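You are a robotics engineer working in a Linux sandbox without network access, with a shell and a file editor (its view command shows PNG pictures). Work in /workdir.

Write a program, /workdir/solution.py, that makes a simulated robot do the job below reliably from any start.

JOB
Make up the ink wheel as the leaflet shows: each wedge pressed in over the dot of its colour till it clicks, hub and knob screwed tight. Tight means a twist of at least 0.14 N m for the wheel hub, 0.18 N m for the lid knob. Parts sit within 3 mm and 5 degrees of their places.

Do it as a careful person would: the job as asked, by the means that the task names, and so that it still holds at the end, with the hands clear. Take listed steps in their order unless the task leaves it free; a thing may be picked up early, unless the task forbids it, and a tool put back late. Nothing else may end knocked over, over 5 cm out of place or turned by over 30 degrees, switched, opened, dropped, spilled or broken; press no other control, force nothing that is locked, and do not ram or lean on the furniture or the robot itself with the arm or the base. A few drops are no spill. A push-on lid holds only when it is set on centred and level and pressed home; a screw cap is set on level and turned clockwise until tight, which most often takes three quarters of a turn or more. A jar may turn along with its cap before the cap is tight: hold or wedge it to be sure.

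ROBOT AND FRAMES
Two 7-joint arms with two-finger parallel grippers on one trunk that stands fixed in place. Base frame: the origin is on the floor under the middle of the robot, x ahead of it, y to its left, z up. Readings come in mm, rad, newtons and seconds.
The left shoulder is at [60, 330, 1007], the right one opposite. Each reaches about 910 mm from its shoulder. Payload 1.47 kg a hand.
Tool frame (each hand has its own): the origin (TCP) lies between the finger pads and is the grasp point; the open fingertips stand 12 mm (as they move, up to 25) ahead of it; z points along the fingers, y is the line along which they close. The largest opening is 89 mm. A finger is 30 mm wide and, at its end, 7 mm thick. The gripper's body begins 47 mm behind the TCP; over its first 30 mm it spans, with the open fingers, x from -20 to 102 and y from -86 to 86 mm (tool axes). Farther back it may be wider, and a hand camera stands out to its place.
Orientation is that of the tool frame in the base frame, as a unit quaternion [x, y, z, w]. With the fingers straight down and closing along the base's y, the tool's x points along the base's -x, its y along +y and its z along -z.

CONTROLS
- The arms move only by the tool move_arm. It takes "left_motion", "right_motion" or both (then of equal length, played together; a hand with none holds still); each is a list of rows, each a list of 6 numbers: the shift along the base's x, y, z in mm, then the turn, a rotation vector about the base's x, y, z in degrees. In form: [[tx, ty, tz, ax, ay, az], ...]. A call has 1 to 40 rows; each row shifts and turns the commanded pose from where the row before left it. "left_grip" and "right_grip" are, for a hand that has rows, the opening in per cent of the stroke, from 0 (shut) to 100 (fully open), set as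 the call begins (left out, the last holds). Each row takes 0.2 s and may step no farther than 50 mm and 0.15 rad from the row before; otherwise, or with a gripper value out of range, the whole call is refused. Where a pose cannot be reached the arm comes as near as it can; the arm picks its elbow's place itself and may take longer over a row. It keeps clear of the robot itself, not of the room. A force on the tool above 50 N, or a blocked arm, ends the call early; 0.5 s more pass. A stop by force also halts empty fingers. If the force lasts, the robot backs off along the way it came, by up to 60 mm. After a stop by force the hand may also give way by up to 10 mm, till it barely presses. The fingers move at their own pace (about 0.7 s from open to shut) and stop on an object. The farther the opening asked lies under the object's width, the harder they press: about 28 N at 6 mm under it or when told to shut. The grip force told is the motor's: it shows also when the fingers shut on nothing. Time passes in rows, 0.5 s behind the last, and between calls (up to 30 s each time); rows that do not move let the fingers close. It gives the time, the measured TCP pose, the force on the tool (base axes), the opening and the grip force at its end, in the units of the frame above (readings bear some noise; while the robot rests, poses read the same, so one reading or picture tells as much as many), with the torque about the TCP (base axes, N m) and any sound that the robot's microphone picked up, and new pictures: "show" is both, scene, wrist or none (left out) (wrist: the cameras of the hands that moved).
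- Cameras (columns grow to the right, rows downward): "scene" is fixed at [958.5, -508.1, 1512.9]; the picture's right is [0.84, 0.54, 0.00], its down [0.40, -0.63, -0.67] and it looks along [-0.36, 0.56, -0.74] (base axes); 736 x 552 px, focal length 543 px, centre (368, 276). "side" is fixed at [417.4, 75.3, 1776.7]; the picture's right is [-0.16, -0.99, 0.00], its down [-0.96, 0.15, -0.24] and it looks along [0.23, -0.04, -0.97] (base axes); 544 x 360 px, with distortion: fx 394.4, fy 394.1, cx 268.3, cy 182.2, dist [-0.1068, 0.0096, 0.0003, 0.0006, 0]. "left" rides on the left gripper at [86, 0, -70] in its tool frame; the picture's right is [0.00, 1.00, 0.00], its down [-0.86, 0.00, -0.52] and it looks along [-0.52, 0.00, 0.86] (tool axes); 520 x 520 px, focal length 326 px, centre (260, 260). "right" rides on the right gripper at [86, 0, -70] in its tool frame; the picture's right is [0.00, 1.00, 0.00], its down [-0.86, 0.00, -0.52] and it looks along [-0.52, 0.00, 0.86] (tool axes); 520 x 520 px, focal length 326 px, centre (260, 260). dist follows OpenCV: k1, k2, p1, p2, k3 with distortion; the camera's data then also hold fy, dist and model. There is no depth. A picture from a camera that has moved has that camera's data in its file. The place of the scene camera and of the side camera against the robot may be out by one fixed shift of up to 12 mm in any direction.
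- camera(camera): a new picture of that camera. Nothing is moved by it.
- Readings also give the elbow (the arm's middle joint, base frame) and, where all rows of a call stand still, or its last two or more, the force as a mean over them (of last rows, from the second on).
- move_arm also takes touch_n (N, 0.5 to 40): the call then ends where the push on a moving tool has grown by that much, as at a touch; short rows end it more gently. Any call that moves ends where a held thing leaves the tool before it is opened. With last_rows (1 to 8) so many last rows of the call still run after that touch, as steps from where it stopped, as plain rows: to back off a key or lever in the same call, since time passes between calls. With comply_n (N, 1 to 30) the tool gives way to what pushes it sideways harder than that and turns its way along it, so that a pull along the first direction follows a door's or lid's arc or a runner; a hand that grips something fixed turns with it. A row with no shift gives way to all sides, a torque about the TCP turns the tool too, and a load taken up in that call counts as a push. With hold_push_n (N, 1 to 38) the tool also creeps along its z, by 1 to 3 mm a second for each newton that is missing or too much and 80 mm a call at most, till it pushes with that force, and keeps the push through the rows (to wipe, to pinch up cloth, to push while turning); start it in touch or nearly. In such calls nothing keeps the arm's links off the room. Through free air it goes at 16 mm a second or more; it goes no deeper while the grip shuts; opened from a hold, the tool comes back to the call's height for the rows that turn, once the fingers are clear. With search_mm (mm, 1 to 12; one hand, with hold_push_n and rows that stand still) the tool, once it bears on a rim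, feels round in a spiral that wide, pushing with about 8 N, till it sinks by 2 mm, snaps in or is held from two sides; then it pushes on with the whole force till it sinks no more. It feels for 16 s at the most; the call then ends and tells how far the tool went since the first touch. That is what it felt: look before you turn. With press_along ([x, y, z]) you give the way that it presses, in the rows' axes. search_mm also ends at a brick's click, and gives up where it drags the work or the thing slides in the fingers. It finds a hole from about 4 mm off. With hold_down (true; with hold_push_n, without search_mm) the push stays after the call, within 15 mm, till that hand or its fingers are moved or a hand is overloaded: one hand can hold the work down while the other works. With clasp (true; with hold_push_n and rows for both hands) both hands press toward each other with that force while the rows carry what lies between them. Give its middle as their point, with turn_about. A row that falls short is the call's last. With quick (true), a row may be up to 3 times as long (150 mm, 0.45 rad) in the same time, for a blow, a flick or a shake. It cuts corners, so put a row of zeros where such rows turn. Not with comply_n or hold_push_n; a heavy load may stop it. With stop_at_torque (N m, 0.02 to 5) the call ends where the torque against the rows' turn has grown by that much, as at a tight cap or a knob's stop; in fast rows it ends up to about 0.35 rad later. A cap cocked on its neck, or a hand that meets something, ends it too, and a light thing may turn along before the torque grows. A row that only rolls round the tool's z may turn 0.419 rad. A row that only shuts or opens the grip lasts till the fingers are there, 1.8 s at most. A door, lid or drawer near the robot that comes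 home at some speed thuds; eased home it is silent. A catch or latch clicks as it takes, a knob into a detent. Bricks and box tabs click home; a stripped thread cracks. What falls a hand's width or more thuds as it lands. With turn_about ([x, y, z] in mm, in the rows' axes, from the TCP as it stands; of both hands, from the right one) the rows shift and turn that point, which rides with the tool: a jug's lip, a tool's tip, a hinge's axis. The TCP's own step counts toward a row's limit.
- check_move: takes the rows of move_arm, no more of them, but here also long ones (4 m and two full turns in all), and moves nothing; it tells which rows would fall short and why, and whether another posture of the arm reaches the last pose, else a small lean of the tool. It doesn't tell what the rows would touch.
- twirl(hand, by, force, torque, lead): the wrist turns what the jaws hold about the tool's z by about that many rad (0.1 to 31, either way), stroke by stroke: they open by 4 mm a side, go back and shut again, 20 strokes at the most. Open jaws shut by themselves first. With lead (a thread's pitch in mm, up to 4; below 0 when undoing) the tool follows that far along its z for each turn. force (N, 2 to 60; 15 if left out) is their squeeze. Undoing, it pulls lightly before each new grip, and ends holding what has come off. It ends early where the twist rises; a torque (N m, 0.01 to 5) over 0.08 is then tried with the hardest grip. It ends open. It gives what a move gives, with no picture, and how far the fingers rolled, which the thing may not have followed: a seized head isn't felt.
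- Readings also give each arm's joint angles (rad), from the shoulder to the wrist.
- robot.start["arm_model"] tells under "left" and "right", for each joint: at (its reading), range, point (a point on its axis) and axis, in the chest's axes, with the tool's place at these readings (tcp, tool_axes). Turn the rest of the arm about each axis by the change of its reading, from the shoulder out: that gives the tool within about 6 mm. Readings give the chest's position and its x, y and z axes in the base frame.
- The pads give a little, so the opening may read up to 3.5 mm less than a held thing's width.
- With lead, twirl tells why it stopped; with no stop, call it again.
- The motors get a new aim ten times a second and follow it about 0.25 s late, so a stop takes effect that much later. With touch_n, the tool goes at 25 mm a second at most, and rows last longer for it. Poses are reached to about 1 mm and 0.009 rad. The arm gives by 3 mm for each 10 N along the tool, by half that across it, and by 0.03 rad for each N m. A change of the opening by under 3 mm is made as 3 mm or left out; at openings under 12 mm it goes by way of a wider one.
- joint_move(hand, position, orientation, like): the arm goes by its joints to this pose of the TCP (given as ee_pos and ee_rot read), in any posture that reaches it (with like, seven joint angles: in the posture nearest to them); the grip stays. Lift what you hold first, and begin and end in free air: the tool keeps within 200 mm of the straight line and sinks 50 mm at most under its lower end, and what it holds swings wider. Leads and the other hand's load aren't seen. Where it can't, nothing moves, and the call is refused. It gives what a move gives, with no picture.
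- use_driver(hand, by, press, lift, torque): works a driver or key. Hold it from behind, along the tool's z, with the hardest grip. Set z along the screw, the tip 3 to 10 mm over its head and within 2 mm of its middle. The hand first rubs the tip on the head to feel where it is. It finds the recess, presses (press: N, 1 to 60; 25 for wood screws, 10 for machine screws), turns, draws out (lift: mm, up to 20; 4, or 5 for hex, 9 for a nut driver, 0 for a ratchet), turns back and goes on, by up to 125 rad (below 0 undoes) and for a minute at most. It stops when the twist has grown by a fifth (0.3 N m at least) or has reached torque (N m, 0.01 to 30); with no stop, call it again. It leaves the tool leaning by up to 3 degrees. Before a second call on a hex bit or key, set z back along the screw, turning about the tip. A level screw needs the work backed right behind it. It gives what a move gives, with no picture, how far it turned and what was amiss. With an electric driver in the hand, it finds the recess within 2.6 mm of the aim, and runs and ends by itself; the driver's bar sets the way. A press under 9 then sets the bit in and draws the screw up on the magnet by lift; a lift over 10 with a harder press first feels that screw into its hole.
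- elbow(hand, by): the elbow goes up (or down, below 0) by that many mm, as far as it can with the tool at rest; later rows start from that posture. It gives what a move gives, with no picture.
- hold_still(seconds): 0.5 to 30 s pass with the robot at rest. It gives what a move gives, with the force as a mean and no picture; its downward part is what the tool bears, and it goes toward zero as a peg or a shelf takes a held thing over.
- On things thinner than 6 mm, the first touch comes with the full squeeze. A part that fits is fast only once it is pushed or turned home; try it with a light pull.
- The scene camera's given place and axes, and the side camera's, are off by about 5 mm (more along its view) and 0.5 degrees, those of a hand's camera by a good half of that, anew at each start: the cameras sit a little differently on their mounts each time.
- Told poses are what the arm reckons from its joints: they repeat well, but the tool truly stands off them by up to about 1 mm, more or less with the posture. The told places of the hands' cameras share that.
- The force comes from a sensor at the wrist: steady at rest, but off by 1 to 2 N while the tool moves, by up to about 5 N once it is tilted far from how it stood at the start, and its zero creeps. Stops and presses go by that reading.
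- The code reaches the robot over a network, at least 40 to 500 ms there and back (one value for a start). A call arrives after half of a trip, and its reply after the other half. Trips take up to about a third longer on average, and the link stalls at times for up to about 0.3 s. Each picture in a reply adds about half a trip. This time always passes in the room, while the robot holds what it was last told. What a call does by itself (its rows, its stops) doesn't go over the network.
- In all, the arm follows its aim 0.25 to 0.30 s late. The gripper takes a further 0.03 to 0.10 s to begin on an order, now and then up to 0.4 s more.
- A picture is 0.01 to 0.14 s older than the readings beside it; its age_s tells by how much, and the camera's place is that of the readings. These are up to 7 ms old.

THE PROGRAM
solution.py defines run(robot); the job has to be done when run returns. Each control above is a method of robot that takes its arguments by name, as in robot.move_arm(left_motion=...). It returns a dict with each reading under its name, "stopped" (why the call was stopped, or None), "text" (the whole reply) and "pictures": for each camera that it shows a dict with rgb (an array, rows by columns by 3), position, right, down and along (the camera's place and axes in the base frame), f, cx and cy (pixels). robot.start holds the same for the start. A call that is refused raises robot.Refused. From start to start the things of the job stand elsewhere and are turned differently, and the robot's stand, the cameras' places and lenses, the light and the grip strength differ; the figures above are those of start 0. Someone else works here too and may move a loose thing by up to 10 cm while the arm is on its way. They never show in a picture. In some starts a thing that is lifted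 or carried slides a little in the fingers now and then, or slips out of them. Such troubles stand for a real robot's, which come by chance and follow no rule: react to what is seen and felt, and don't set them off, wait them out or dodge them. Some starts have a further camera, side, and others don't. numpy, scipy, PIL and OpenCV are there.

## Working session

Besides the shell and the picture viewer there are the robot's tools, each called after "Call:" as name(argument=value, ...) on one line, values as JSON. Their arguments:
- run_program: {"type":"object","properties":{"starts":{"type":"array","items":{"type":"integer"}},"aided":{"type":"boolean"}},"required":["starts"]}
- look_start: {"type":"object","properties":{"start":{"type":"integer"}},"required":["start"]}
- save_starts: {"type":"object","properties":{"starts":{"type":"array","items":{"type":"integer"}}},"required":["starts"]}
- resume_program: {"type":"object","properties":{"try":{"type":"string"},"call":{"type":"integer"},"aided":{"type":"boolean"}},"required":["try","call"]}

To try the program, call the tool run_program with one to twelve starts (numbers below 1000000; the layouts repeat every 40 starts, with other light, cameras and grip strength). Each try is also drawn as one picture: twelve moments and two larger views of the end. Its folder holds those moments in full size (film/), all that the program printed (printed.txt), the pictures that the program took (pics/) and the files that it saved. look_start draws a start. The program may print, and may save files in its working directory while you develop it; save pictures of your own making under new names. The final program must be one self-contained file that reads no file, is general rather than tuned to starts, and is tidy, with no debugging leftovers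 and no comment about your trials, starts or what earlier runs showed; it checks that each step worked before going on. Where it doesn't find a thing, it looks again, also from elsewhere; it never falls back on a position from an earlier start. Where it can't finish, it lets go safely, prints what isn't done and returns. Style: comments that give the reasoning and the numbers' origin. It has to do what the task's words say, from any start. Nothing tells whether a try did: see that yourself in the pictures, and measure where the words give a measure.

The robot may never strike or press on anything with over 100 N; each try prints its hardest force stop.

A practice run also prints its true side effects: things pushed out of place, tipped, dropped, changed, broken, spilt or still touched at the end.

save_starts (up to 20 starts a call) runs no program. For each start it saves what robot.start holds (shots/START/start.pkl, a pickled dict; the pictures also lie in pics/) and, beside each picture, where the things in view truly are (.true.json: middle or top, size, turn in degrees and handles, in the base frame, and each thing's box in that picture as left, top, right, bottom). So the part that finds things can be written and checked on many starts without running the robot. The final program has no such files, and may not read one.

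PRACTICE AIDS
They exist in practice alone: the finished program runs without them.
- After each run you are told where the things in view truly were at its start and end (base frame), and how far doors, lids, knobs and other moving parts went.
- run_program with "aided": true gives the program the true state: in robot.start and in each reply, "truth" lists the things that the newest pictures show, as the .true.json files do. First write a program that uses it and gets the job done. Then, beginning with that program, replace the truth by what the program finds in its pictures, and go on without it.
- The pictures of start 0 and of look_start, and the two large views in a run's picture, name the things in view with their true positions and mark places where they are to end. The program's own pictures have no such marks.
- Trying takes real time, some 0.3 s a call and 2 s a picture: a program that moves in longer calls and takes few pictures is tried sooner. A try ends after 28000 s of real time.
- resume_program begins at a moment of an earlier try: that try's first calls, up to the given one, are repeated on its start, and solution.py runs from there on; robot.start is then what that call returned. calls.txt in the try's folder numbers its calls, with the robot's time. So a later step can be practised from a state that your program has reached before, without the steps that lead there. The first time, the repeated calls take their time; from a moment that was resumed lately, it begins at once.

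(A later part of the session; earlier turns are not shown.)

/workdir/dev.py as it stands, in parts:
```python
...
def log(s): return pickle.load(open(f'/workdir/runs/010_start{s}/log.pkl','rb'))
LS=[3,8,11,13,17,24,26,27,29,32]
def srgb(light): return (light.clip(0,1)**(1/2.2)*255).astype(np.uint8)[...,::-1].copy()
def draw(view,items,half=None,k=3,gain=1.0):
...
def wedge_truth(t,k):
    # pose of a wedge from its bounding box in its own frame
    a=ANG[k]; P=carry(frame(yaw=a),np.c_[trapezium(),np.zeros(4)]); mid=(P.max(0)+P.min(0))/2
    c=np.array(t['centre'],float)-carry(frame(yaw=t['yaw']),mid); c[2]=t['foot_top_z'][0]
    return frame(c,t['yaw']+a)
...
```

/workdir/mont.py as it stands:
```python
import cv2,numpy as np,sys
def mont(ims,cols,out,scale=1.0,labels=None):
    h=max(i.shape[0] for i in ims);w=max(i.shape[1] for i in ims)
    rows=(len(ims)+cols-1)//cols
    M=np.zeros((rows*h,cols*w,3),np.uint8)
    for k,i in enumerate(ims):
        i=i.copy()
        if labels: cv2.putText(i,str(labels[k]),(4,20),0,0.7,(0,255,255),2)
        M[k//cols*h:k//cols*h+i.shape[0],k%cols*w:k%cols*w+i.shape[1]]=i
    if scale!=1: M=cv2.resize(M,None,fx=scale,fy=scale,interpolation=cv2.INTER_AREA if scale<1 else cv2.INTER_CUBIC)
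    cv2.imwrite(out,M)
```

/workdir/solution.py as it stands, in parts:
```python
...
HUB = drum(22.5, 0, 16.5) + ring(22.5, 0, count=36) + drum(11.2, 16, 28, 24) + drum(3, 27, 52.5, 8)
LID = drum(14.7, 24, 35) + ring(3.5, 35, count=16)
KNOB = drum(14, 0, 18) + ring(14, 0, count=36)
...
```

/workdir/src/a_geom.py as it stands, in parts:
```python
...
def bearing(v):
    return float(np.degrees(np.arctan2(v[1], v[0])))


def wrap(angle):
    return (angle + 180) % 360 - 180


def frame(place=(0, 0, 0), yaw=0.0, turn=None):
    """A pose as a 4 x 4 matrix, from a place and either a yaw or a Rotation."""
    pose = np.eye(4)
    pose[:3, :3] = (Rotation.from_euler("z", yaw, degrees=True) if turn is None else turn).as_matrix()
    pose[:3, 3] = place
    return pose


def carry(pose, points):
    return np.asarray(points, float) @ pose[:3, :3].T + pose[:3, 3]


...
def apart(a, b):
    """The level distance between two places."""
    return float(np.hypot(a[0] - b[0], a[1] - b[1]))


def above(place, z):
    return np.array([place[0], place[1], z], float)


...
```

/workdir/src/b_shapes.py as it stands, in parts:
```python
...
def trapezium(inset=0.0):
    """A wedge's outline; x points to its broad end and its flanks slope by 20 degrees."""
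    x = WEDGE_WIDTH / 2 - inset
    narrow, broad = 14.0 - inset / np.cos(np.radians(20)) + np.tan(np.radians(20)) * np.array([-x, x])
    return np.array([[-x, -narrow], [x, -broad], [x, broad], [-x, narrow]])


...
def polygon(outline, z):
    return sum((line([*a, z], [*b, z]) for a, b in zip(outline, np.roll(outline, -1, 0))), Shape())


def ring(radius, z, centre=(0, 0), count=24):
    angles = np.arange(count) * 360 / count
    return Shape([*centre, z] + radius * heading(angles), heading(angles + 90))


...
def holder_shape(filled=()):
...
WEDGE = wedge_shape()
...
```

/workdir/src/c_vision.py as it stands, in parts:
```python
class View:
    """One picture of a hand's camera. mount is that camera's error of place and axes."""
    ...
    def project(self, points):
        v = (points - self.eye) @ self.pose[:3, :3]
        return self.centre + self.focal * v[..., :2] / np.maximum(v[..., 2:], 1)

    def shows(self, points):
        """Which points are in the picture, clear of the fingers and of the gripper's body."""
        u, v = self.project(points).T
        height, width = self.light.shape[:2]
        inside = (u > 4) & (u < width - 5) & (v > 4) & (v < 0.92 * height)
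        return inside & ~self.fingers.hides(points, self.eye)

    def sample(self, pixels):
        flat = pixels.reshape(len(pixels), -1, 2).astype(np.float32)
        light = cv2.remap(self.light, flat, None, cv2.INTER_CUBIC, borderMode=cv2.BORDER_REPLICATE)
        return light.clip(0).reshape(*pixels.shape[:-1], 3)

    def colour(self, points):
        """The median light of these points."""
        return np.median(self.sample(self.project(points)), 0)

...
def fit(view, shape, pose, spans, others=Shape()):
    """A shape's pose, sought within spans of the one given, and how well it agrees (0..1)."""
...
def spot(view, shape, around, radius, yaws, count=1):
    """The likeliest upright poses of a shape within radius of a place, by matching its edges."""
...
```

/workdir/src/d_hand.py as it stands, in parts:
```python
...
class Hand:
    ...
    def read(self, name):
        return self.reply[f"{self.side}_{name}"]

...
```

Call:
run_program(starts=[6,12], aided=true)

```text
start 6: the program ran to its end; ended at 418 s after 240 calls; force stops 0; side effects: none; picture: runs/014_start6/film.png
truly, at the start (base frame, mm): round pad holder middle [638.0, -8.0, 759.0], turned 85.0 degrees; ink wedge middle [568.0, 319.0, 765.0], turned -103.0 degrees; ink wedge middle [653.0, 273.0, 765.0], turned -58.0 degrees; ink wedge middle [551.0, 196.0, 765.0], turned -13.0 degrees; ink wedge middle [670.0, 393.0, 765.0], turned 17.0 degrees; ink wedge middle [634.0, 157.0, 765.0], turned 62.0 degrees; ink wedge middle [555.0, 262.0, 765.0], turned -73.0 degrees; ink wedge middle [649.0, 335.0, 765.0], turned -43.0 degrees; ink wedge middle [553.0, 398.0, 765.0], turned -80.0 degrees; ink wedge middle [631.0, 213.0, 765.0], turned 47.0 degrees; wheel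 lid middle [579.0, -327.0, 773.0], turned 164.0 degrees; wheel hub middle [629.0, -180.0, 781.0], turned -93.0 degrees; lid knob middle [550.0, -194.0, 764.0], turned -82.0 degrees; ink wedge tray middle [606.0, 286.0, 755.0], turned -98.0 degrees; lid tray middle [602.0, -295.0, 755.0], turned -91.0 degrees
truly, at the end (base frame, mm): round pad holder middle [638.0, 7.0, 759.0], turned 84.0 degrees; ink wedge middle [568.0, 319.0, 765.0], turned -103.0 degrees; ink wedge middle [653.0, 273.0, 765.0], turned -58.0 degrees; ink wedge middle [630.0, 51.0, 770.0], turned 85.0 degrees; ink wedge middle [670.0, 393.0, 765.0], turned 17.0 degrees; ink wedge middle [634.0, 157.0, 765.0], turned 62.0 degrees; ink wedge middle [555.0, 262.0, 765.0], turned -73.0 degrees; ink wedge middle [649.0, 335.0, 765.0], turned -43.0 degrees; ink wedge middle [553.0, 398.0, 765.0], turned -80.0 degrees; ink wedge middle [631.0, 213.0, 765.0], turned 47.0 degrees; wheel lid middle [579.0, -327.0, 773.0], turned 164.0 degrees; wheel hub middle [629.0, -180.0, 781.0], turned -93.0 degrees; lid knob middle [550.0, -194.0, 764.0], turned -82.0 degrees; ink wedge tray middle [606.0, 286.0, 755.0], turned -98.0 degrees; ink wheel leaflet middle [944.0, 6.0, 943.0], turned -89.0 degrees; lid tray middle [602.0, -295.0, 755.0], turned -91.0 degrees
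mount [1.8  2.93 0.49 0.02 0.02 0.01]
[637.75  -6.82 750.   175.37] 0.85
[637.71  -6.96 750.   175.36] 0.85
[637.71  -7.   750.   175.36] 0.82
[637.55  -6.93 750.   175.36] 0.84
off (0, 0) at [ 0.24 -0.2  11.  ] touch [ 0.45 -0.11  2.  ]
   lies [-0.01 -0.13  2.4   0.67] 0.69 [756.0, 777.0] 0
off (0, 0.6) at [-0.11  0.48 10.2 ] touch [-0.07  0.88  4.6 ]
   lies [ 0.2  -0.06  2.4   0.12] 0.7 [756.0, 777.0] 0
off (0, -1) at [ 0.11 -1.06 10.2 ] touch [-0.6 -1.2  2.6]
   lies [ 0.08 -0.29  2.4  -0.07] 0.68 [756.0, 777.0] 0
off (0, 1.5) at [-0.09  1.62 10.5 ] touch [-0.41  1.44  7.4 ]
   lies [-0.19 -0.04  2.4   0.31] 0.72 [756.0, 777.0] 0
off (0, -2) at [ 0.23 -1.22 10.7 ] touch [ 0.08 -1.71  2.6 ]
   lies [ 0.09 -0.17  2.4   0.77] 0.72 [756.0, 777.0] 0
off (0.6, 0) at [ 0.32 -0.13 10.1 ] touch [ 0.81 -0.27  2.6 ]
   lies [ 0.26 -0.22  2.4   0.35] 0.65 [756.0, 777.0] 0
off (1, 0) at [ 0.91 -0.12  9.9 ] touch [ 1.01 -0.13  9.1 ]
   lies [0.21 0.31 2.4  0.01] 0.68 [756.0, 777.0] 0
off (1.6, 0) at [ 2.08 -0.   10.9 ] touch [ 2.08 -0.    9.1 ]
   lies [0.07 0.4  2.4  3.6 ] 0.37 [755.0, 785.0] 11
off (-0.6, 0) at [-0.93  1.16 10.6 ] touch [-1.2   0.18  2.9 ]
   lies [-0.3  -0.    2.4  -0.66] 0.69 [756.0, 777.0] 0
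off (-1, 0) at [-0.52  0.06 10.2 ] touch [-1.46 -0.38  2.8 ]
   lies [0.3  0.14 2.4  0.18] 0.7 [756.0, 777.0] 0
off (-1.6, 0) at [-1.38 -0.25 10.6 ] touch [-1.28 -0.25  2.8 ]
   lies [ 0.27 -0.24  2.4  -0.16] 0.71 [756.0, 777.0] 0
off (0, 3) at [-0.22  3.22 10.5 ] touch [-0.77  2.55  8.  ]
[([755.0, 785.0], 10)]

start 12: the program ran to its end; ended at 333 s after 240 calls; force stops 0; side effects: none; picture: runs/014_start12/film.png
truly, at the start (base frame, mm): round pad holder middle [633.0, -32.0, 759.0], turned -74.0 degrees; ink wedge middle [481.0, 300.0, 765.0], turned -95.0 degrees; ink wedge middle [572.0, 267.0, 765.0], turned -50.0 degrees; ink wedge middle [483.0, 175.0, 765.0], turned -5.0 degrees; ink wedge middle [571.0, 388.0, 765.0], turned 25.0 degrees; ink wedge middle [570.0, 150.0, 765.0], turned 70.0 degrees; ink wedge middle [477.0, 241.0, 765.0], turned -65.0 degrees; ink wedge middle [559.0, 327.0, 765.0], turned -35.0 degrees; ink wedge middle [492.0, 401.0, 765.0], turned -85.0 degrees; ink wedge middle [559.0, 204.0, 765.0], turned 55.0 degrees; wheel lid middle [534.0, -405.0, 773.0], turned 179.0 degrees; wheel hub middle [608.0, -214.0, 781.0], turned -48.0 degrees; lid knob middle [520.0, -264.0, 764.0], turned 62.0 degrees; ink wedge tray middle [524.0, 272.0, 755.0], turned -90.0 degrees; lid tray middle [561.0, -346.0, 755.0], turned -94.0 degrees; ink wheel leaflet middle [880.0, -45.0, 943.0], turned -90.0 degrees
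truly, at the end (base frame, mm): round pad holder middle [627.0, -25.0, 759.0], turned -75.0 degrees; ink wedge middle [482.0, 300.0, 765.0], turned -95.0 degrees; ink wedge middle [572.0, 267.0, 765.0], turned -50.0 degrees; ink wedge middle [650.0, -62.0, 770.0], turned -74.0 degrees; ink wedge middle [571.0, 388.0, 765.0], turned 25.0 degrees; ink wedge middle [570.0, 150.0, 765.0], turned 70.0 degrees; ink wedge middle [477.0, 241.0, 765.0], turned -65.0 degrees; ink wedge middle [559.0, 327.0, 765.0], turned -35.0 degrees; ink wedge middle [492.0, 401.0, 765.0], turned -85.0 degrees; ink wedge middle [559.0, 204.0, 765.0], turned 55.0 degrees; wheel lid middle [534.0, -405.0, 773.0], turned 179.0 degrees; wheel hub middle [608.0, -214.0, 781.0], turned -48.0 degrees; lid knob middle [520.0, -264.0, 764.0], turned 62.0 degrees; ink wheel leaflet middle [880.0, -45.0, 943.0], turned -90.0 degrees; invoice middle [805.0, -275.0, 750.0], its own corners [[696.0, -207.0, 750.0], [704.0, -354.0, 750.0], [914.0, -343.0, 750.0], [906.0, -196.0, 750.0]], 100% lying open; lid tray middle [561.0, -346.0, 755.0], turned -94.0 degrees
mount [ 0.55 -3.4  -1.94  0.24 -0.28 -0.01]
[632.21 -30.61 750.    15.68] 0.85
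[632.29 -30.32 750.    15.72] 0.86
[632.26 -30.55 750.    15.7 ] 0.83
[632.43 -30.55 750.    15.68] 0.84
off (0, 0) at [ 0.43 -0.21  9.8 ] touch [0.65 0.02 1.6 ]
   lies [-0.29  0.14  2.4  -0.07] 0.67 [756.0, 777.0] 0
off (0, 0.6) at [-0.38  1.66 10.1 ] touch [-0.21  2.02  2.3 ]
   lies [0.18 0.13 2.4  0.06] 0.63 [756.0, 777.0] 0
off (0, -1) at [-0.07 -1.29 10.8 ] touch [ 0.11 -1.15  3.7 ]
   lies [ 0.16 -0.11  2.4  -0.2 ] 0.64 [756.0, 777.0] 0
off (0, 1.5) at [ 0.45  1.67 11.  ] touch [0.58 1.94 7.9 ]
   lies [ 0.84 -1.87  2.4   1.81] 0.39 [755.0, 784.0] 10
off (0, -2) at [ 0.41 -2.04 10.3 ] touch [ 0.36 -2.13  2.4 ]
   lies [-0.15  0.23  2.4  -0.08] 0.57 [756.0, 777.0] 0
off (0.6, 0) at [ 1.41 -0.03 10.8 ] touch [1.01 0.05 2.  ]
   lies [ 0.15 -0.06  2.4   0.28] 0.67 [756.0, 777.0] 0
off (1, 0) at [ 1.01 -0.26 10.9 ] touch [ 0.97 -0.13  2.5 ]
   lies [-0.19  0.21  2.4  -0.32] 0.6 [756.0, 777.0] 0
off (1.6, 0) at [ 1.43 -0.25 10.1 ] touch [ 1.38 -0.12  2.8 ]
   lies [ 0.16 -0.2   2.4  -0.03] 0.67 [756.0, 777.0] 0
off (-0.6, 0) at [-1.03 -0.32 10.1 ] touch [-0.68 -0.05  5.7 ]
   lies [ 0.29  0.07  2.4  -0.01] 0.65 [756.0, 777.0] 0
off (-1, 0) at [-1.14 -0.55 10.8 ] touch [-0.65 -0.46  6.5 ]
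   lies [ 0.14  0.18  2.4  -0.55] 0.59 [756.0, 777.0] 0
off (-1.6, 0) at [-1.5  -0.58 10.8 ] touch [-0.89  0.02  6.  ]
   lies [-0.21  0.05  2.4  -0.73] 0.7 [756.0, 777.0] 0
off (0, 3) at [-0.61  2.88 10.6 ] touch [-0.35  3.2   7.6 ]
[([755.0, 785.0], 10)]
```

```bash
cd /workdir
cat > t3.py <<'E'
exec(open('dev.py').read())
np.set_printoptions(suppress=True,linewidth=200)
ims=[]; TOP=polygon(trapezium(0.6),19); COL={}
for s in LS:
    L=log(s); l=L[0]; W=[t for t in l[5] if t['name']=='ink wedge']
    v=View(l[2],l[3],l[4],np.zeros(6)); t0=time.time()
    c=spot(v,TOP,[620,270,755],260,np.arange(0,360,8),30); t1=time.time()
    out=[]; items=[]
    for n,p in enumerate(c):
        p,q=fit(v,WEDGE,p,{0:3,1:3,5:7})
        d=[apart(p[:3,3],wedge_truth(t,k)[:3,3]) for k,t in enumerate(W)]; k=int(np.argmin(d))
        good=d[k]<9 and abs(wrap(bearing(p[:,0])-bearing(wedge_truth(W[k],k)[:,0])))<8
        out.append((n,k if good else -1,round(q,2)))
        if good: COL[s,k]=v.colour(carry(p,ring(6,20,(3,0)).points))
        if good or q>.3: items.append((WEDGE,p))
    print(s,len(W),'%.1f %.1f'%(t1-t0,time.time()-t1),'true',[(n,q) for n,k,q in out if k>=0],'false',sorted([q for n,k,q in out if k<0])[-4:])
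    ims.append(draw(v,items,None,1)[:330])
mont(ims,4,'v/t1.png',.9)
pickle.dump(COL,open('v/col.pkl','wb'))
E
python3 t3.py
```

```text
3 9 1.3 0.2 true [(0, 0.5), (1, 0.57), (2, 0.61), (3, 0.54), (4, 0.67), (5, 0.55), (6, 0.62), (7, 0.63), (8, 0.56)] false [0.36, 0.37, 0.37, 0.38]
8 9 1.2 0.2 true [(0, 0.62), (1, 0.56), (2, 0.74), (3, 0.56), (4, 0.66), (5, 0.47), (6, 0.66), (7, 0.71), (8, 0.55)] false [0.4, 0.4, 0.43, 0.48]
11 9 1.1 0.2 true [(0, 0.5), (1, 0.49), (2, 0.62), (3, 0.68), (4, 0.53), (5, 0.7), (6, 0.59), (8, 0.31), (11, 0.31), (18, 0.28)] false [0.4, 0.41, 0.43, 0.49]
13 9 1.1 0.2 true [(0, 0.45), (1, 0.55), (3, 0.45), (4, 0.54), (11, 0.55), (24, 0.35)] false [0.54, 0.54, 0.55, 0.59]
17 9 1.1 0.2 true [(0, 0.64), (1, 0.42), (2, 0.66), (3, 0.6), (4, 0.68), (5, 0.68), (6, 0.68), (7, 0.62), (8, 0.54)] false [0.36, 0.36, 0.39, 0.39]
24 9 1.1 0.2 true [(0, 0.66), (1, 0.57), (2, 0.6), (3, 0.66), (4, 0.5), (8, 0.63), (10, 0.56)] false [0.49, 0.52, 0.53, 0.54]
26 9 1.1 0.2 true [(0, 0.6), (1, 0.61), (2, 0.59), (3, 0.61), (4, 0.66), (5, 0.58), (7, 0.5), (9, 0.55)] false [0.47, 0.48, 0.48, 0.55]
27 9 1.2 0.2 true [(0, 0.63), (1, 0.63), (2, 0.7), (3, 0.51), (4, 0.61), (5, 0.53), (6, 0.63), (7, 0.64), (8, 0.66)] false [0.37, 0.38, 0.38, 0.43]
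29 9 1.2 0.2 true [(0, 0.62), (1, 0.65), (2, 0.64), (3, 0.52), (4, 0.52), (5, 0.55), (6, 0.52), (7, 0.54), (8, 0.62), (26, 0.3)] false [0.42, 0.43, 0.47, 0.48]
32 9 1.2 0.2 true [(0, 0.65), (1, 0.61), (2, 0.72), (3, 0.53), (4, 0.7), (5, 0.59), (6, 0.54), (7, 0.64), (8, 0.69)] false [0.38, 0.42, 0.43, 0.44]
```

View /workdir/v/t1.png

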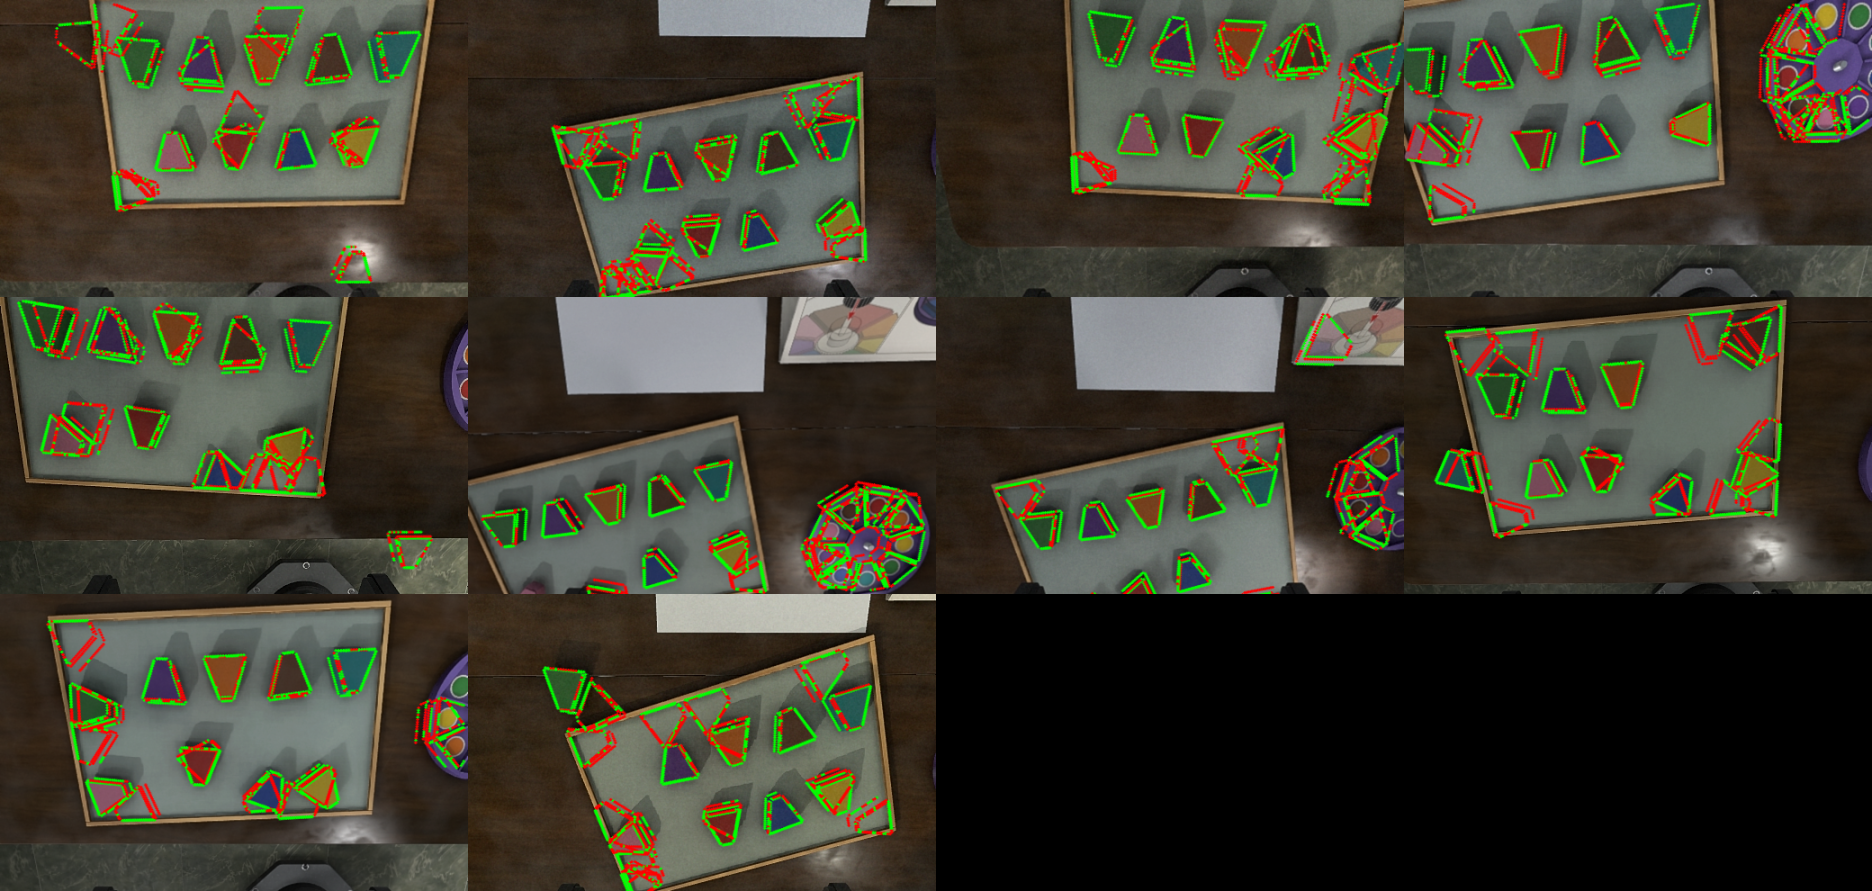

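```bash
cd /workdir; cat > t4.py <<'E'
exec(open('dev.py').read())
np.set_printoptions(suppress=True,linewidth=200,precision=2)
COL=pickle.load(open('v/col.pkl','rb'))
N='red orange yellow green teal blue purple pink brown'.split()
def lc(c): c=np.log(np.asarray(c)+0.002); return np.array([c[0]-c[1],c[2]-c[1],c.mean()])
D={};WH={};TB={};TR={}
for s in LS:
    L=log(s); l=L[-1]; t=[t for l in L for t in l[5] if t['name']=='round pad holder'][0]
    v=View(l[2],l[3],l[4],np.zeros(6)); H=holder_shape()
    p=spot(v,H,above(t['centre'],750),20,[t['yaw']+90])[0]; p,q=fit(v,H,p,{0:2.5,1:2.5,2:8}); p,q=fit(v,H,p,{0:1,1:1,2:2,5:2})
    wh=[]
    for k in range(9):
        P=p@frame(yaw=-40*k); pts=carry(P,ring(5,4.6,(47,0)).points)
        if v.shows(pts).all(): D[s,k]=v.colour(pts); wh.append(v.colour(carry(P,ring(10.25,4.6,(47,0)).points)))
    WH[s]=np.median(wh,0); hp=v.colour(carry(p,ring(15,8.3).points))
    v=View(L[0][2],L[0][3],L[0][4],np.zeros(6)); tr=[t for t in L[0][5] if t['name']=='ink wedge tray'][0]
    g=np.stack(np.meshgrid(np.arange(-150,150,5),np.arange(-90,90,5),[0]),-1).reshape(-1,3)
    g=carry(frame(tr['centre'],tr['yaw']),g); TR[s]=v.colour(g[v.shows(g)]); g=carry(p,ring(85,0).points); g=g[v.shows(g)]; TB[s]=v.colour(g) if len(g) else np.ones(3)
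    print(s,round(q,2),'white',lc(WH[s]),'tray',lc(TR[s])-lc(WH[s]),'table',lc(TB[s])-lc(WH[s]),'holder',lc(hp)-lc(WH[s]))
for k in range(9):
    A=np.array([lc(COL[s,k])-lc(WH[s]) for s in LS if (s,k) in COL]); B=np.array([lc(D[s,k])-lc(WH[s]) for s in LS if (s,k) in D])
    C=np.array([lc(COL[s,k]) for s in LS if (s,k) in COL]); E=np.array([lc(COL[s,k])-lc(TR[s]) for s in LS if (s,k) in COL])
    print(N[k].ljust(7),'wedge/white',A.mean(0),A.std(0),'dot',B.mean(0),B.std(0),'raw',C.mean(0),C.std(0),'/tray',E.std(0))
E
python3 t4.py
```

```text
3 0.85 white [ 0.09 -0.09 -1.11] tray [-0.06 -0.1  -0.82] table [-0.09  0.09  1.11] holder [ 0.41  1.17 -0.98]
8 0.85 white [ 0.01  0.07 -1.12] tray [-0.08 -0.13 -1.07] table [ 0.43 -0.74 -3.44] holder [ 0.37  1.07 -1.28]
11 0.83 white [ 0.09 -0.15 -1.  ] tray [-0.11  0.   -1.05] table [-0.09  0.15  1.  ] holder [ 0.38  1.23 -1.17]
13 0.85 white [ 0.    0.02 -1.07] tray [-0.04 -0.09 -0.87] table [ 0.64 -0.59 -2.97] holder [ 0.39  1.13 -1.14]
17 0.85 white [ 0.03 -0.13 -0.75] tray [-0.13 -0.07 -1.56] table [ 0.69 -0.77 -3.42] holder [ 0.39  1.14 -1.13]
24 0.84 white [ 0.04 -0.03 -0.86] tray [-0.11 -0.05 -1.34] table [ 0.55  0.23 -3.58] holder [ 0.33  1.09 -1.41]
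26 0.84 white [ 0.08  0.01 -0.74] tray [-0.14 -0.09 -1.3 ] table [ 0.4  -0.5  -3.87] holder [ 0.33  1.09 -1.36]
27 0.86 white [ 0.03 -0.11 -0.94] tray [-0.15 -0.06 -1.19] table [ 0.53 -0.45 -3.68] holder [ 0.31  1.13 -1.47]
29 0.83 white [ 0.05  0.02 -0.72] tray [-0.12 -0.13 -1.17] table [ 0.49 -0.62 -3.33] holder [ 0.31  1.08 -1.4 ]
32 0.87 white [ 0.05 -0.1  -1.35] tray [-0.08 -0.24 -0.59] table [ 0.57 -0.58 -2.75] holder [ 0.38  1.   -1.3 ]
red     wedge/white [ 2.05 -0.14 -2.47] [0.05 0.06 0.26] dot [ 2.18 -0.11 -1.93] [0.2  0.08 0.28] raw [ 2.09 -0.19 -3.45] [0.05 0.1  0.17] /tray [0.03 0.03 0.09]
orange  wedge/white [ 1.22 -1.5  -2.08] [0.03 0.07 0.26] dot [ 1.23 -1.52 -1.54] [0.06 0.15 0.37] raw [ 1.27 -1.56 -3.03] [0.04 0.09 0.15] /tray [0.03 0.04 0.08]
yellow  wedge/white [ 0.31 -2.3  -1.44] [0.02 0.07 0.26] dot [ 0.3  -2.41 -0.99] [0.02 0.25 0.16] raw [ 0.35 -2.36 -2.43] [0.03 0.11 0.13] /tray [0.03 0.05 0.08]
green   wedge/white [-1.25 -1.12 -2.51] [0.07 0.1  0.31] dot [-1.34 -1.22 -1.86] [0.16 0.12 0.23] raw [-1.2  -1.18 -3.47] [0.07 0.11 0.16] /tray [0.08 0.06 0.13]
teal    wedge/white [-1.76  0.07 -2.05] [0.07 0.06 0.27] dot [-1.77  0.07 -1.48] [0.22 0.04 0.2 ] raw [-1.71  0.02 -3.01] [0.09 0.08 0.15] /tray [0.07 0.02 0.08]
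blue    wedge/white [-0.71  1.28 -2.23] [0.03 0.06 0.22] dot [-0.65  1.24 -1.48] [0.12 0.1  0.13] raw [-0.66  1.24 -3.19] [0.04 0.07 0.11] /tray [0.03 0.03 0.11]
purple  wedge/white [ 0.65  1.38 -2.24] [0.03 0.06 0.26] dot [ 0.66  1.37 -1.29] [0.09 0.14 0.13] raw [ 0.7   1.33 -3.19] [0.05 0.08 0.15] /tray [0.03 0.04 0.1 ]
pink    wedge/white [ 0.98  0.4  -1.1 ] [0.03 0.06 0.32] dot [ 0.95  0.42 -0.41] [0.07 0.06 0.1 ] raw [ 1.03  0.35 -2.07] [0.04 0.07 0.19] /tray [0.03 0.02 0.09]
brown   wedge/white [ 0.58 -0.43 -2.68] [0.03 0.07 0.27] dot [ 0.6  -0.41 -2.05] [0.06 0.09 0.28] raw [ 0.62 -0.48 -3.64] [0.04 0.08 0.15] /tray [0.03 0.02 0.08]
```

```bash
cd /workdir; sed -e 's/the force on the tool changed.*got/TOUCH/' runs/009_start1/printed.txt | cut -c1-260 | head -30; sed -n '/def run/,$p' runs/009_start1/solution.py | head -50; python3 - <<'E'
exec(open('dev.py').read())
np.set_printoptions(suppress=True,linewidth=200,precision=2)
def lc(c): c=np.log(np.asarray(c)+0.002); return np.array([c[0]-c[1],c[2]-c[1],c.mean()])
ims=[]
for s in LS:
    L=log(s); m=np.load(f'v/mount{s}.npy'); out=[]
    for n,S,r,z in(('wheel hub',HUB,17,16.5),('wheel lid',LID,9,35),('lid knob',KNOB,9,18)):
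        for l in L:
            if l[0]==n:
                t=[t for t in l[5] if t['name']==n]
                if not t: continue
                t=t[0]; v=View(l[2],l[3],l[4],m); p0=frame(above(t['centre'],t['foot_top_z'][0]))
                p=spot(v,S,p0[:3,3],15,[0])[0]; p,q=fit(v,S,p,{0:2,1:2}); p2,q=fit(v,S,p,{0:1,1:1,2:4})
                out+=[(p-p0)[:2,3],round((p2-p0)[2,3],1),round(q,2),lc(v.colour(carry(p,ring(r,z).points)))]
                if s in (3,8,29,13): ims.append(draw(v,[(S,p)],60 if S is not LID else 60,4,2 if S is KNOB else 1))
    print(s,*out)
mont(ims,3,'v/t1.png',.9)
E
```

```text
 t2.0 left [450.6, 329.9, 1000.3] [0.0, 1.0, 0.0, 0.001] F [-0.1, 0.0, -0.1] T [0.0, -0.01, 0.0] gap 88.9 0.1 
 t5.2 right [615.2, -37.7, 850.2] [0.708, 0.706, -0.001, -0.001] F [-0.2, 0.1, 0.6] T [-0.03, -0.04, 0.01] gap 88.9 0.1 
+x -0.3,0.4,0.1 | -0.3,0.4,0.1 | 0.5,0.1,-0.2 | 0.4,0.2,-0.2 | 0.9,0.7,0.2 | 0.8,0.2,0.3 | 0.8,0.2,0.2 | 0.8,0.2,0.2 | 0.8,0.2,0.2 | 2.3,0.5,0.2 | 2.2,0.5,0.0 | 2.2,0.5,0.1 | 2.2,0.5,0.0 | 2.2,0.5,0.0 | 3.0,-0.1,0.2 | 2.9,-0.1,0.1
+y 3.0,-0.1,0.2 | 3.0,-0.1,0.1 | 3.7,0.7,0.1 | 2.6,1.5,-0.1 | 2.6,1.4,0.0 | 2.6,1.4,0.0 | 2.6,1.4,0.0 | 3.2,2.4,0.3 | 3.2,2.3,0.2 | 3.2,2.4,0.2 | 3.2,2.4,0.2 | 3.2,2.4,0.2 | 3.2,2.4,0.2 | 2.8,3.8,0.0 | 2.9,3.7,0.0 | 2.9,3.7,0.1
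-z 2.9,3.7,0.0 | 2.9,3.7,0.0 | 2.9,3.7,-1.0 | 2.8,3.7,-1.0 | 2.8,3.7,-1.0 | 2.8,3.7,-1.0 | 2.8,3.7,-1.0 | 3.1,3.6,-2.0 | 3.1,3.6,-1.9 | 3.1,3.5,-1.9 | 3.1,3.5,-1.9 | 3.1,3.5,-1.9
-z big 3.2,3.9,-8.2 | 3.0,3.8,-14.7 | 3.1,3.0,-20.4 | 2.7,3.1,-26.8 | 3.0,3.3,-32.7 | 3.4,3.5,-38.2
+z big 3.2,3.1,-31.9 | 3.1,3.6,-26.0 | 2.9,3.5,-20.0 | 2.6,3.4,-14.5 | 2.8,3.9,-7.8 | 3.0,3.0,-2.4
turn 3.1,3.0,-2.4 | 3.2,2.9,-2.4 | 3.0,3.3,-2.5 | 2.9,4.1,-2.3 | 3.0,3.7,-2.4 | 3.1,3.7,-2.4 | 2.9,3.9,-2.4 | 3.1,3.7,-2.4
turn 3.0,4.0,-2.2 | 3.1,3.7,-2.2 | 3.2,3.7,-2.1 | 3.1,3.8,-2.2 | 3.1,4.0,-2.2 | 3.2,3.8,-2.1 | 3.4,3.3,-2.4 | 3.4,3.3,-2.5
out 9.5,3.1,-2.2
back 3.1,3.4,-2.1
out 10.3,4.0,-1.9
back 3.1,3.6,-1.8
out 9.6,3.5,-2.0
back 3.3,4.3,-2.5
 t85.8 right [614.8, -38.3, 850.4] [0.925, 0.38, -0.001, -0.001] F [0.0, -0.1, 0.4] T [0.02, 0.0, 0.01] gap 88.9 0.0 
+x 0.1,-0.4,0.2 | 0.1,-0.4,0.3 | 0.8,-1.2,0.3 | 0.7,-1.1,0.4 | 0.7,-1.1,0.4 | 0.7,-1.1,0.4 | 0.7,-1.1,0.4 | 2.4,-0.5,0.3 | 1.7,-0.5,0.4 | 1.7,-0.5,0.3 | 1.7,-0.5,0.4 | 2.7,-1.2,0.4 | 2.6,-1.1,0.3 | 2.6,-1.1,0.4 | 2.6,-1.1,0.3 | 3.0,0.0,0.3
+y 2.9,0.0,0.4 | 2.9,0.0,0.4 | 2.9,0.0,0.4 | 2.9,-0.1,0.4 | 2.9,0.0,0.4 | 3.4,0.8,0.4 | 3.4,0.8,0.5 | 3.4,0.8,0.5 | 3.4,0.8,0.4 | 3.4,0.8,0.4 | 2.6,1.4,0.3 | 3.2,2.0,0.4 | 3.2,2.0,0.5 | 3.2,1.9,0.5 | 3.2,2.0,0.5 | 3.2,2.0,0.5
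-z 3.2,1.9,0.5 | 3.2,2.1,-0.8 | 3.2,2.0,-0.7 | 3.2,2.0,-0.7 | 3.2,2.0,-0.7 | 3.2,2.0,-0.7 | 3.1,2.1,-1.6 | 3.1,2.0,-1.7 | 3.1,2.0,-1.6 | 3.1,2.1,-1.6 | 3.1,2.0,-1.6 | 3.3,2.1,-2.5
-z big 3.2,2.3,-8.0 | 3.0,2.4,-14.3 | 3.2,2.4,-20.7 | 3.1,2.9,-26.4 | 3.1,2.6,-32.0 | 3.2,2.6,-38.6
+z big 3.2,2.9,-31.1 | 3.2,2.9,-25.9 | 2.7,2.1,-20.6 | 3.1,2.4,-14.1 | 3.0,2.4,-7.7 | 2.8,2.2,-2.0
turn 2.6,2.2,-2.4 | 2.6,2.2,-2.4 | 2.8,2.7,-2.6 | 2.8,2.3,-2.4 | 2.7,2.5,-2.5 | 2.6,2.5,-2.6 | 3.8,2.0,-2.7 | 3.2,2.6,-2.8
turn 2.9,2.1,-2.5 | 3.4,3.0,-2.6 | 3.0,2.4,-2.8 | 3.1,2.2,-2.5 | 3.2,2.1,-2.3 | 3.2,2.1,-2.3 | 3.1,2.2,-2.1 | 3.0,2.3,-2.1
out 10.2,2.3,-2.2
back 3.7,2.2,-1.5
out 9.5,2.7,-3.1
back 3.4,2.0,-1.7
out 10.4,2.9,-2.0
back 3.4,2.3,-2.5
def run(robot):
    a=A(robot)
    h='right'
    a.go('left',[450,330,1000])
    def steps(d,turn,n,name,rows=1,**kw):
        o=[]
        for k in range(n):
            r=robot.move_arm(right_motion=[[*d,0,0,turn]]*rows,**kw); a.last=r; LOG.append((name,r)); a.yaw[h]+=turn*rows
            o.append('%.1f,%.1f,%.1f'%tuple(a.pos(h)-[615,-38,850]))
        print(name,' | '.join(o))
    for yaw in (-90,-135):
        a.go(h,[615,-38,850],yaw)
        steps([.25,0,0],0,16,'+x'); steps([0,.25,0],0,16,'+y')
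        steps([0,0,-.25],0,12,'-z')
        steps([0,0,-2],0,6,'-z big',rows=3)
        steps([0,0,2],0,6,'+z big',rows=3)
        steps([0,0,0],3,8,'turn')
        steps([0,0,0],-3,8,'turn')
        for k in range(3):
            steps([7,0,0],0,1,'out');steps([-7,0,0],0,1,'back')
    save()
3 [0.16 0.34] -3.5 0.59 [-0.01 -0.11 -1.48] [-0.49  0.97] -1.7 0.48 [-0.06 -0.08 -1.69] [1.64 2.04] -6.8 0.46 [-0.15 -0.03 -4.66]
8 [0.88 1.08] -3.6 0.55 [ 0.12 -0.05 -2.06] [1.42 0.85] 1.1 0.64 [ 0.08 -0.07 -1.8 ] [3.31 1.76] -4.7 0.36 [ 0.08  0.04 -4.99]
11 [1.72 1.47] -2.8 0.63 [ 0.08 -0.15 -2.05] [1.12 0.48] -0.3 0.65 [ 0.07 -0.17 -1.66] [2.2  1.97] -6.6 0.53 [-0.01 -0.06 -4.91]
13 [-0.21 -1.19] -2.1 0.63 [ 0.1  -0.12 -1.81] [-0.05 -1.13] 0.2 0.62 [ 0.05 -0.09 -1.51] [0.17 0.09] 3.0 0.38 [-0.   -0.02 -4.35]
17 [-0.98  0.7 ] -2.7 0.65 [ 0.   -0.21 -2.52] [-1.37 -0.19] 0.5 0.54 [-0.01 -0.18 -2.46] [0.09 0.66] -5.7 0.41 [-0.06 -0.05 -5.29]
24 [0.74 1.41] -1.8 0.46 [-0.   -0.04 -2.82] [0.63 0.04] -0.6 0.61 [-0.02 -0.02 -2.05] [2.01 1.05] -3.8 0.29 [-0.03  0.08 -4.7 ]
26 [1.02 0.46] -2.4 0.61 [ 0.02 -0.04 -2.42] [0.58 0.46] -0.2 0.71 [ 0.03 -0.03 -1.98] [1.8  1.22] -3.6 0.38 [-0.04  0.07 -5.02]
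27 [-1.02  0.59] -4.5 0.4 [ 0.05 -0.14 -0.8 ] [-1.39  0.15] 0.8 0.64 [-0.01 -0.15 -1.35] [-0.26  1.94] -3.9 0.44 [-0.21 -0.16 -4.77]
29 [ 1.81 -0.86] -2.9 0.66 [-0.02 -0.06 -2.3 ] [ 1.68 -0.71] 0.7 0.62 [-0.01 -0.06 -1.67] [3.01 0.38] -4.8 0.41 [-0.07  0.09 -4.75]
32 [ 0.86 -0.81] -3.0 0.62 [ 0.15 -0.31 -1.87] [ 1.05 -1.01] 0.3 0.77 [ 0.15 -0.3  -1.35] [2.92 0.83] -6.5 0.47 [ 0.07 -0.19 -4.43]
```

View /workdir/v/t1.png

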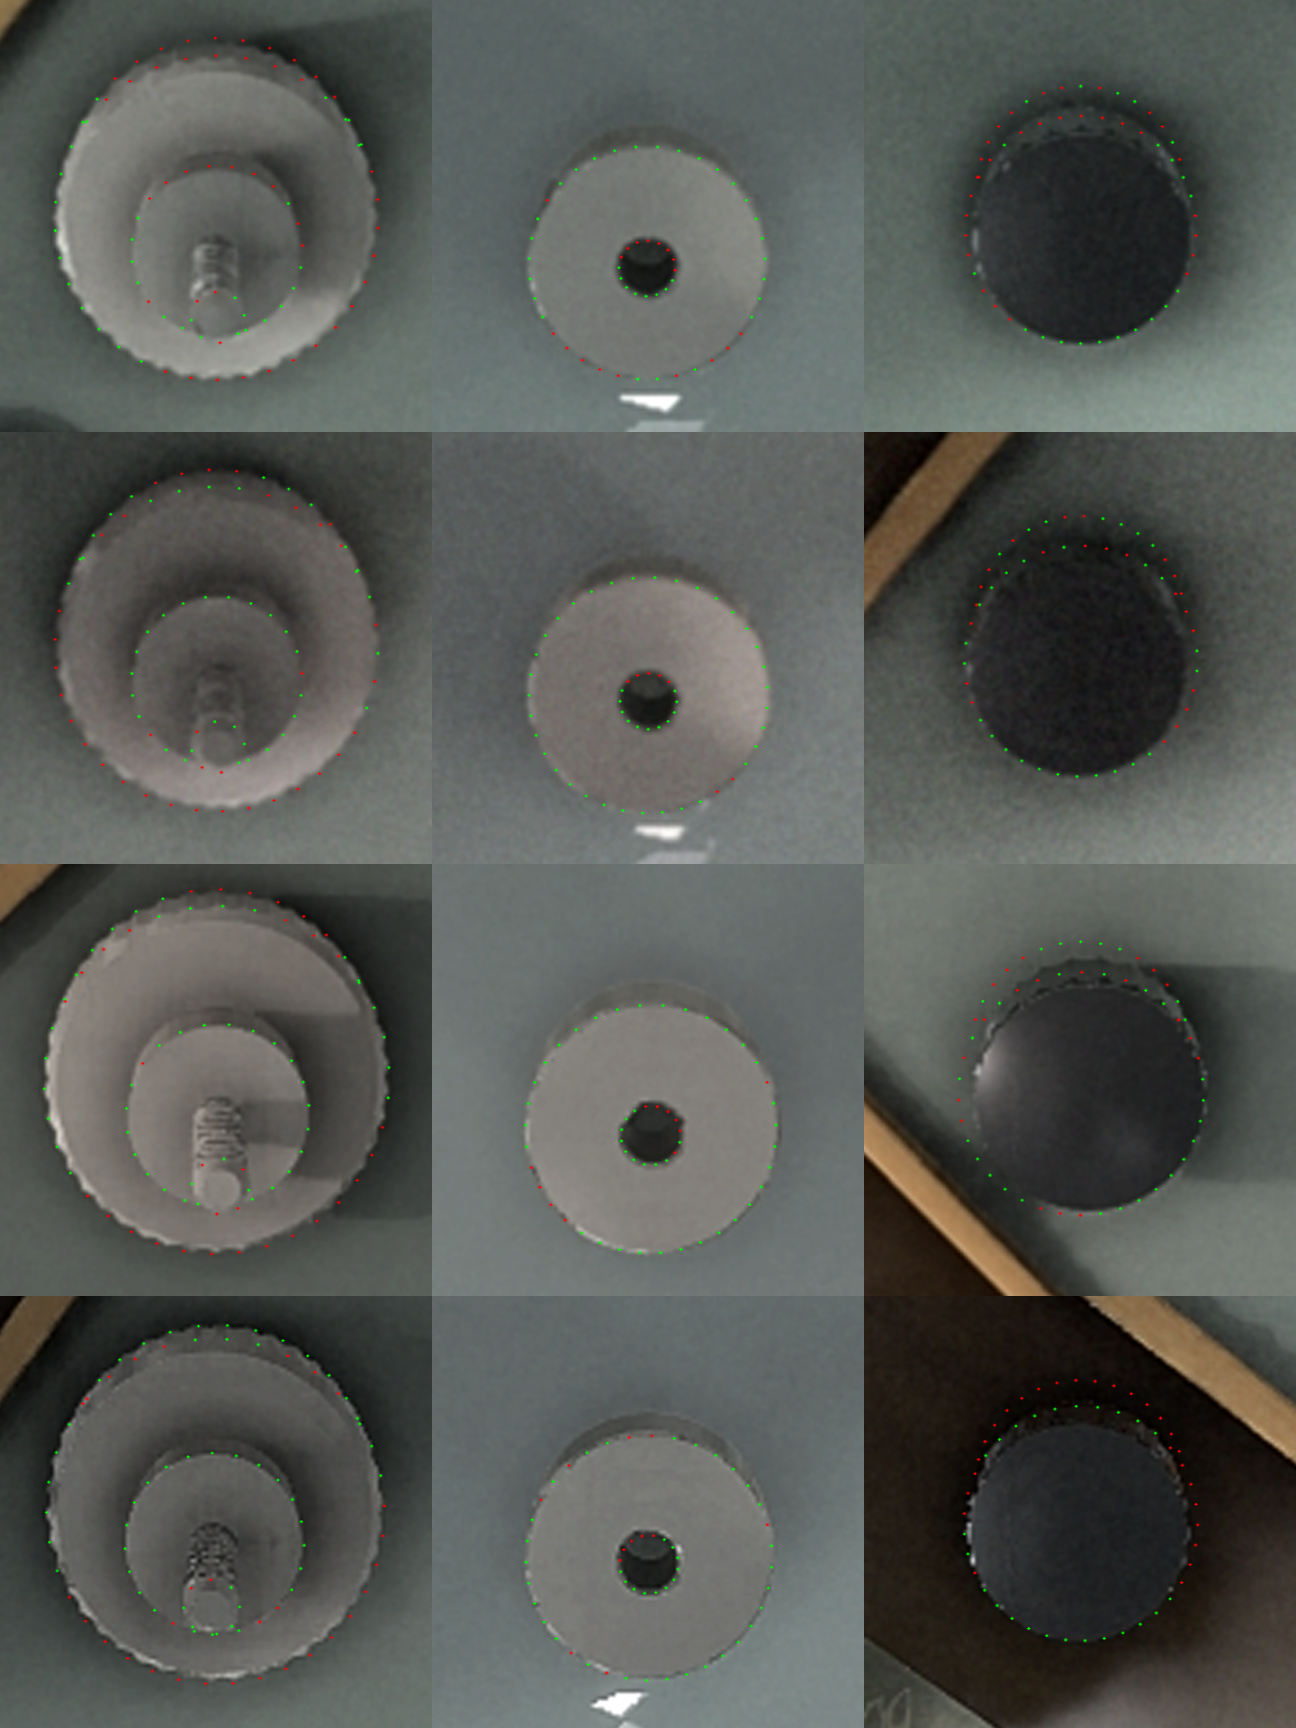

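```bash
cd /workdir; python3 - <<'E'
exec(open('dev.py').read())
ims=[]
for s in (3,13,27,26,32,11):
    L=log(s); m=np.load(f'v/mount{s}.npy')
    for n in ('lid knob','wheel hub'):
        for l in L:
            if l[1]!='right' or l[0]=='survey': continue
            t=[t for t in l[5] if t['name']==n]
            if not t: continue
            v=View(l[2],l[3],l[4],m); c=np.array(t[0]['centre']); d=c-v.eye; ang=np.degrees(np.arccos(-d[2]/np.linalg.norm(d)))
            if ang>30 and v.shows(c+np.array([[0,0,0],[20,0,0],[-20,0,0],[0,20,0],[0,-20,0]])).all() and np.linalg.norm(d)<230:
                # virtual camera aimed at the thing, 12 px per mm
                z=d/np.linalg.norm(d); x=np.cross(z,[0,0,1]); x/=np.linalg.norm(x); y=np.cross(z,x)
                g=(np.arange(360)-180)/(9 if n=='lid knob' else 6); X,Y=np.meshgrid(g,g)
                im=v.sample(v.project(c+X[...,None]*x+Y[...,None]*y))
                im=srgb(im*(3.5 if n=='lid knob' else 1.5)); cv2.putText(im,'%d %.0f'%(s,ang),(4,20),0,.6,(0,255,255),1); ims.append((n,im))
ims=[i for n,i in ims if n=='lid knob'][:5]+[i for n,i in ims if n!='lid knob'][:5]
mont(ims,5,'v/t1.png')
E
ls runs/007_start1/pics | grep right.png
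```

```text
116_right.png
119_right.png
122_right.png
126_right.png
127_right.png
128_right.png
131_right.png
133_right.png
134_right.png
137_right.png
140_right.png
141_right.png
142_right.png
145_right.png
147_right.png
153_right.png
```

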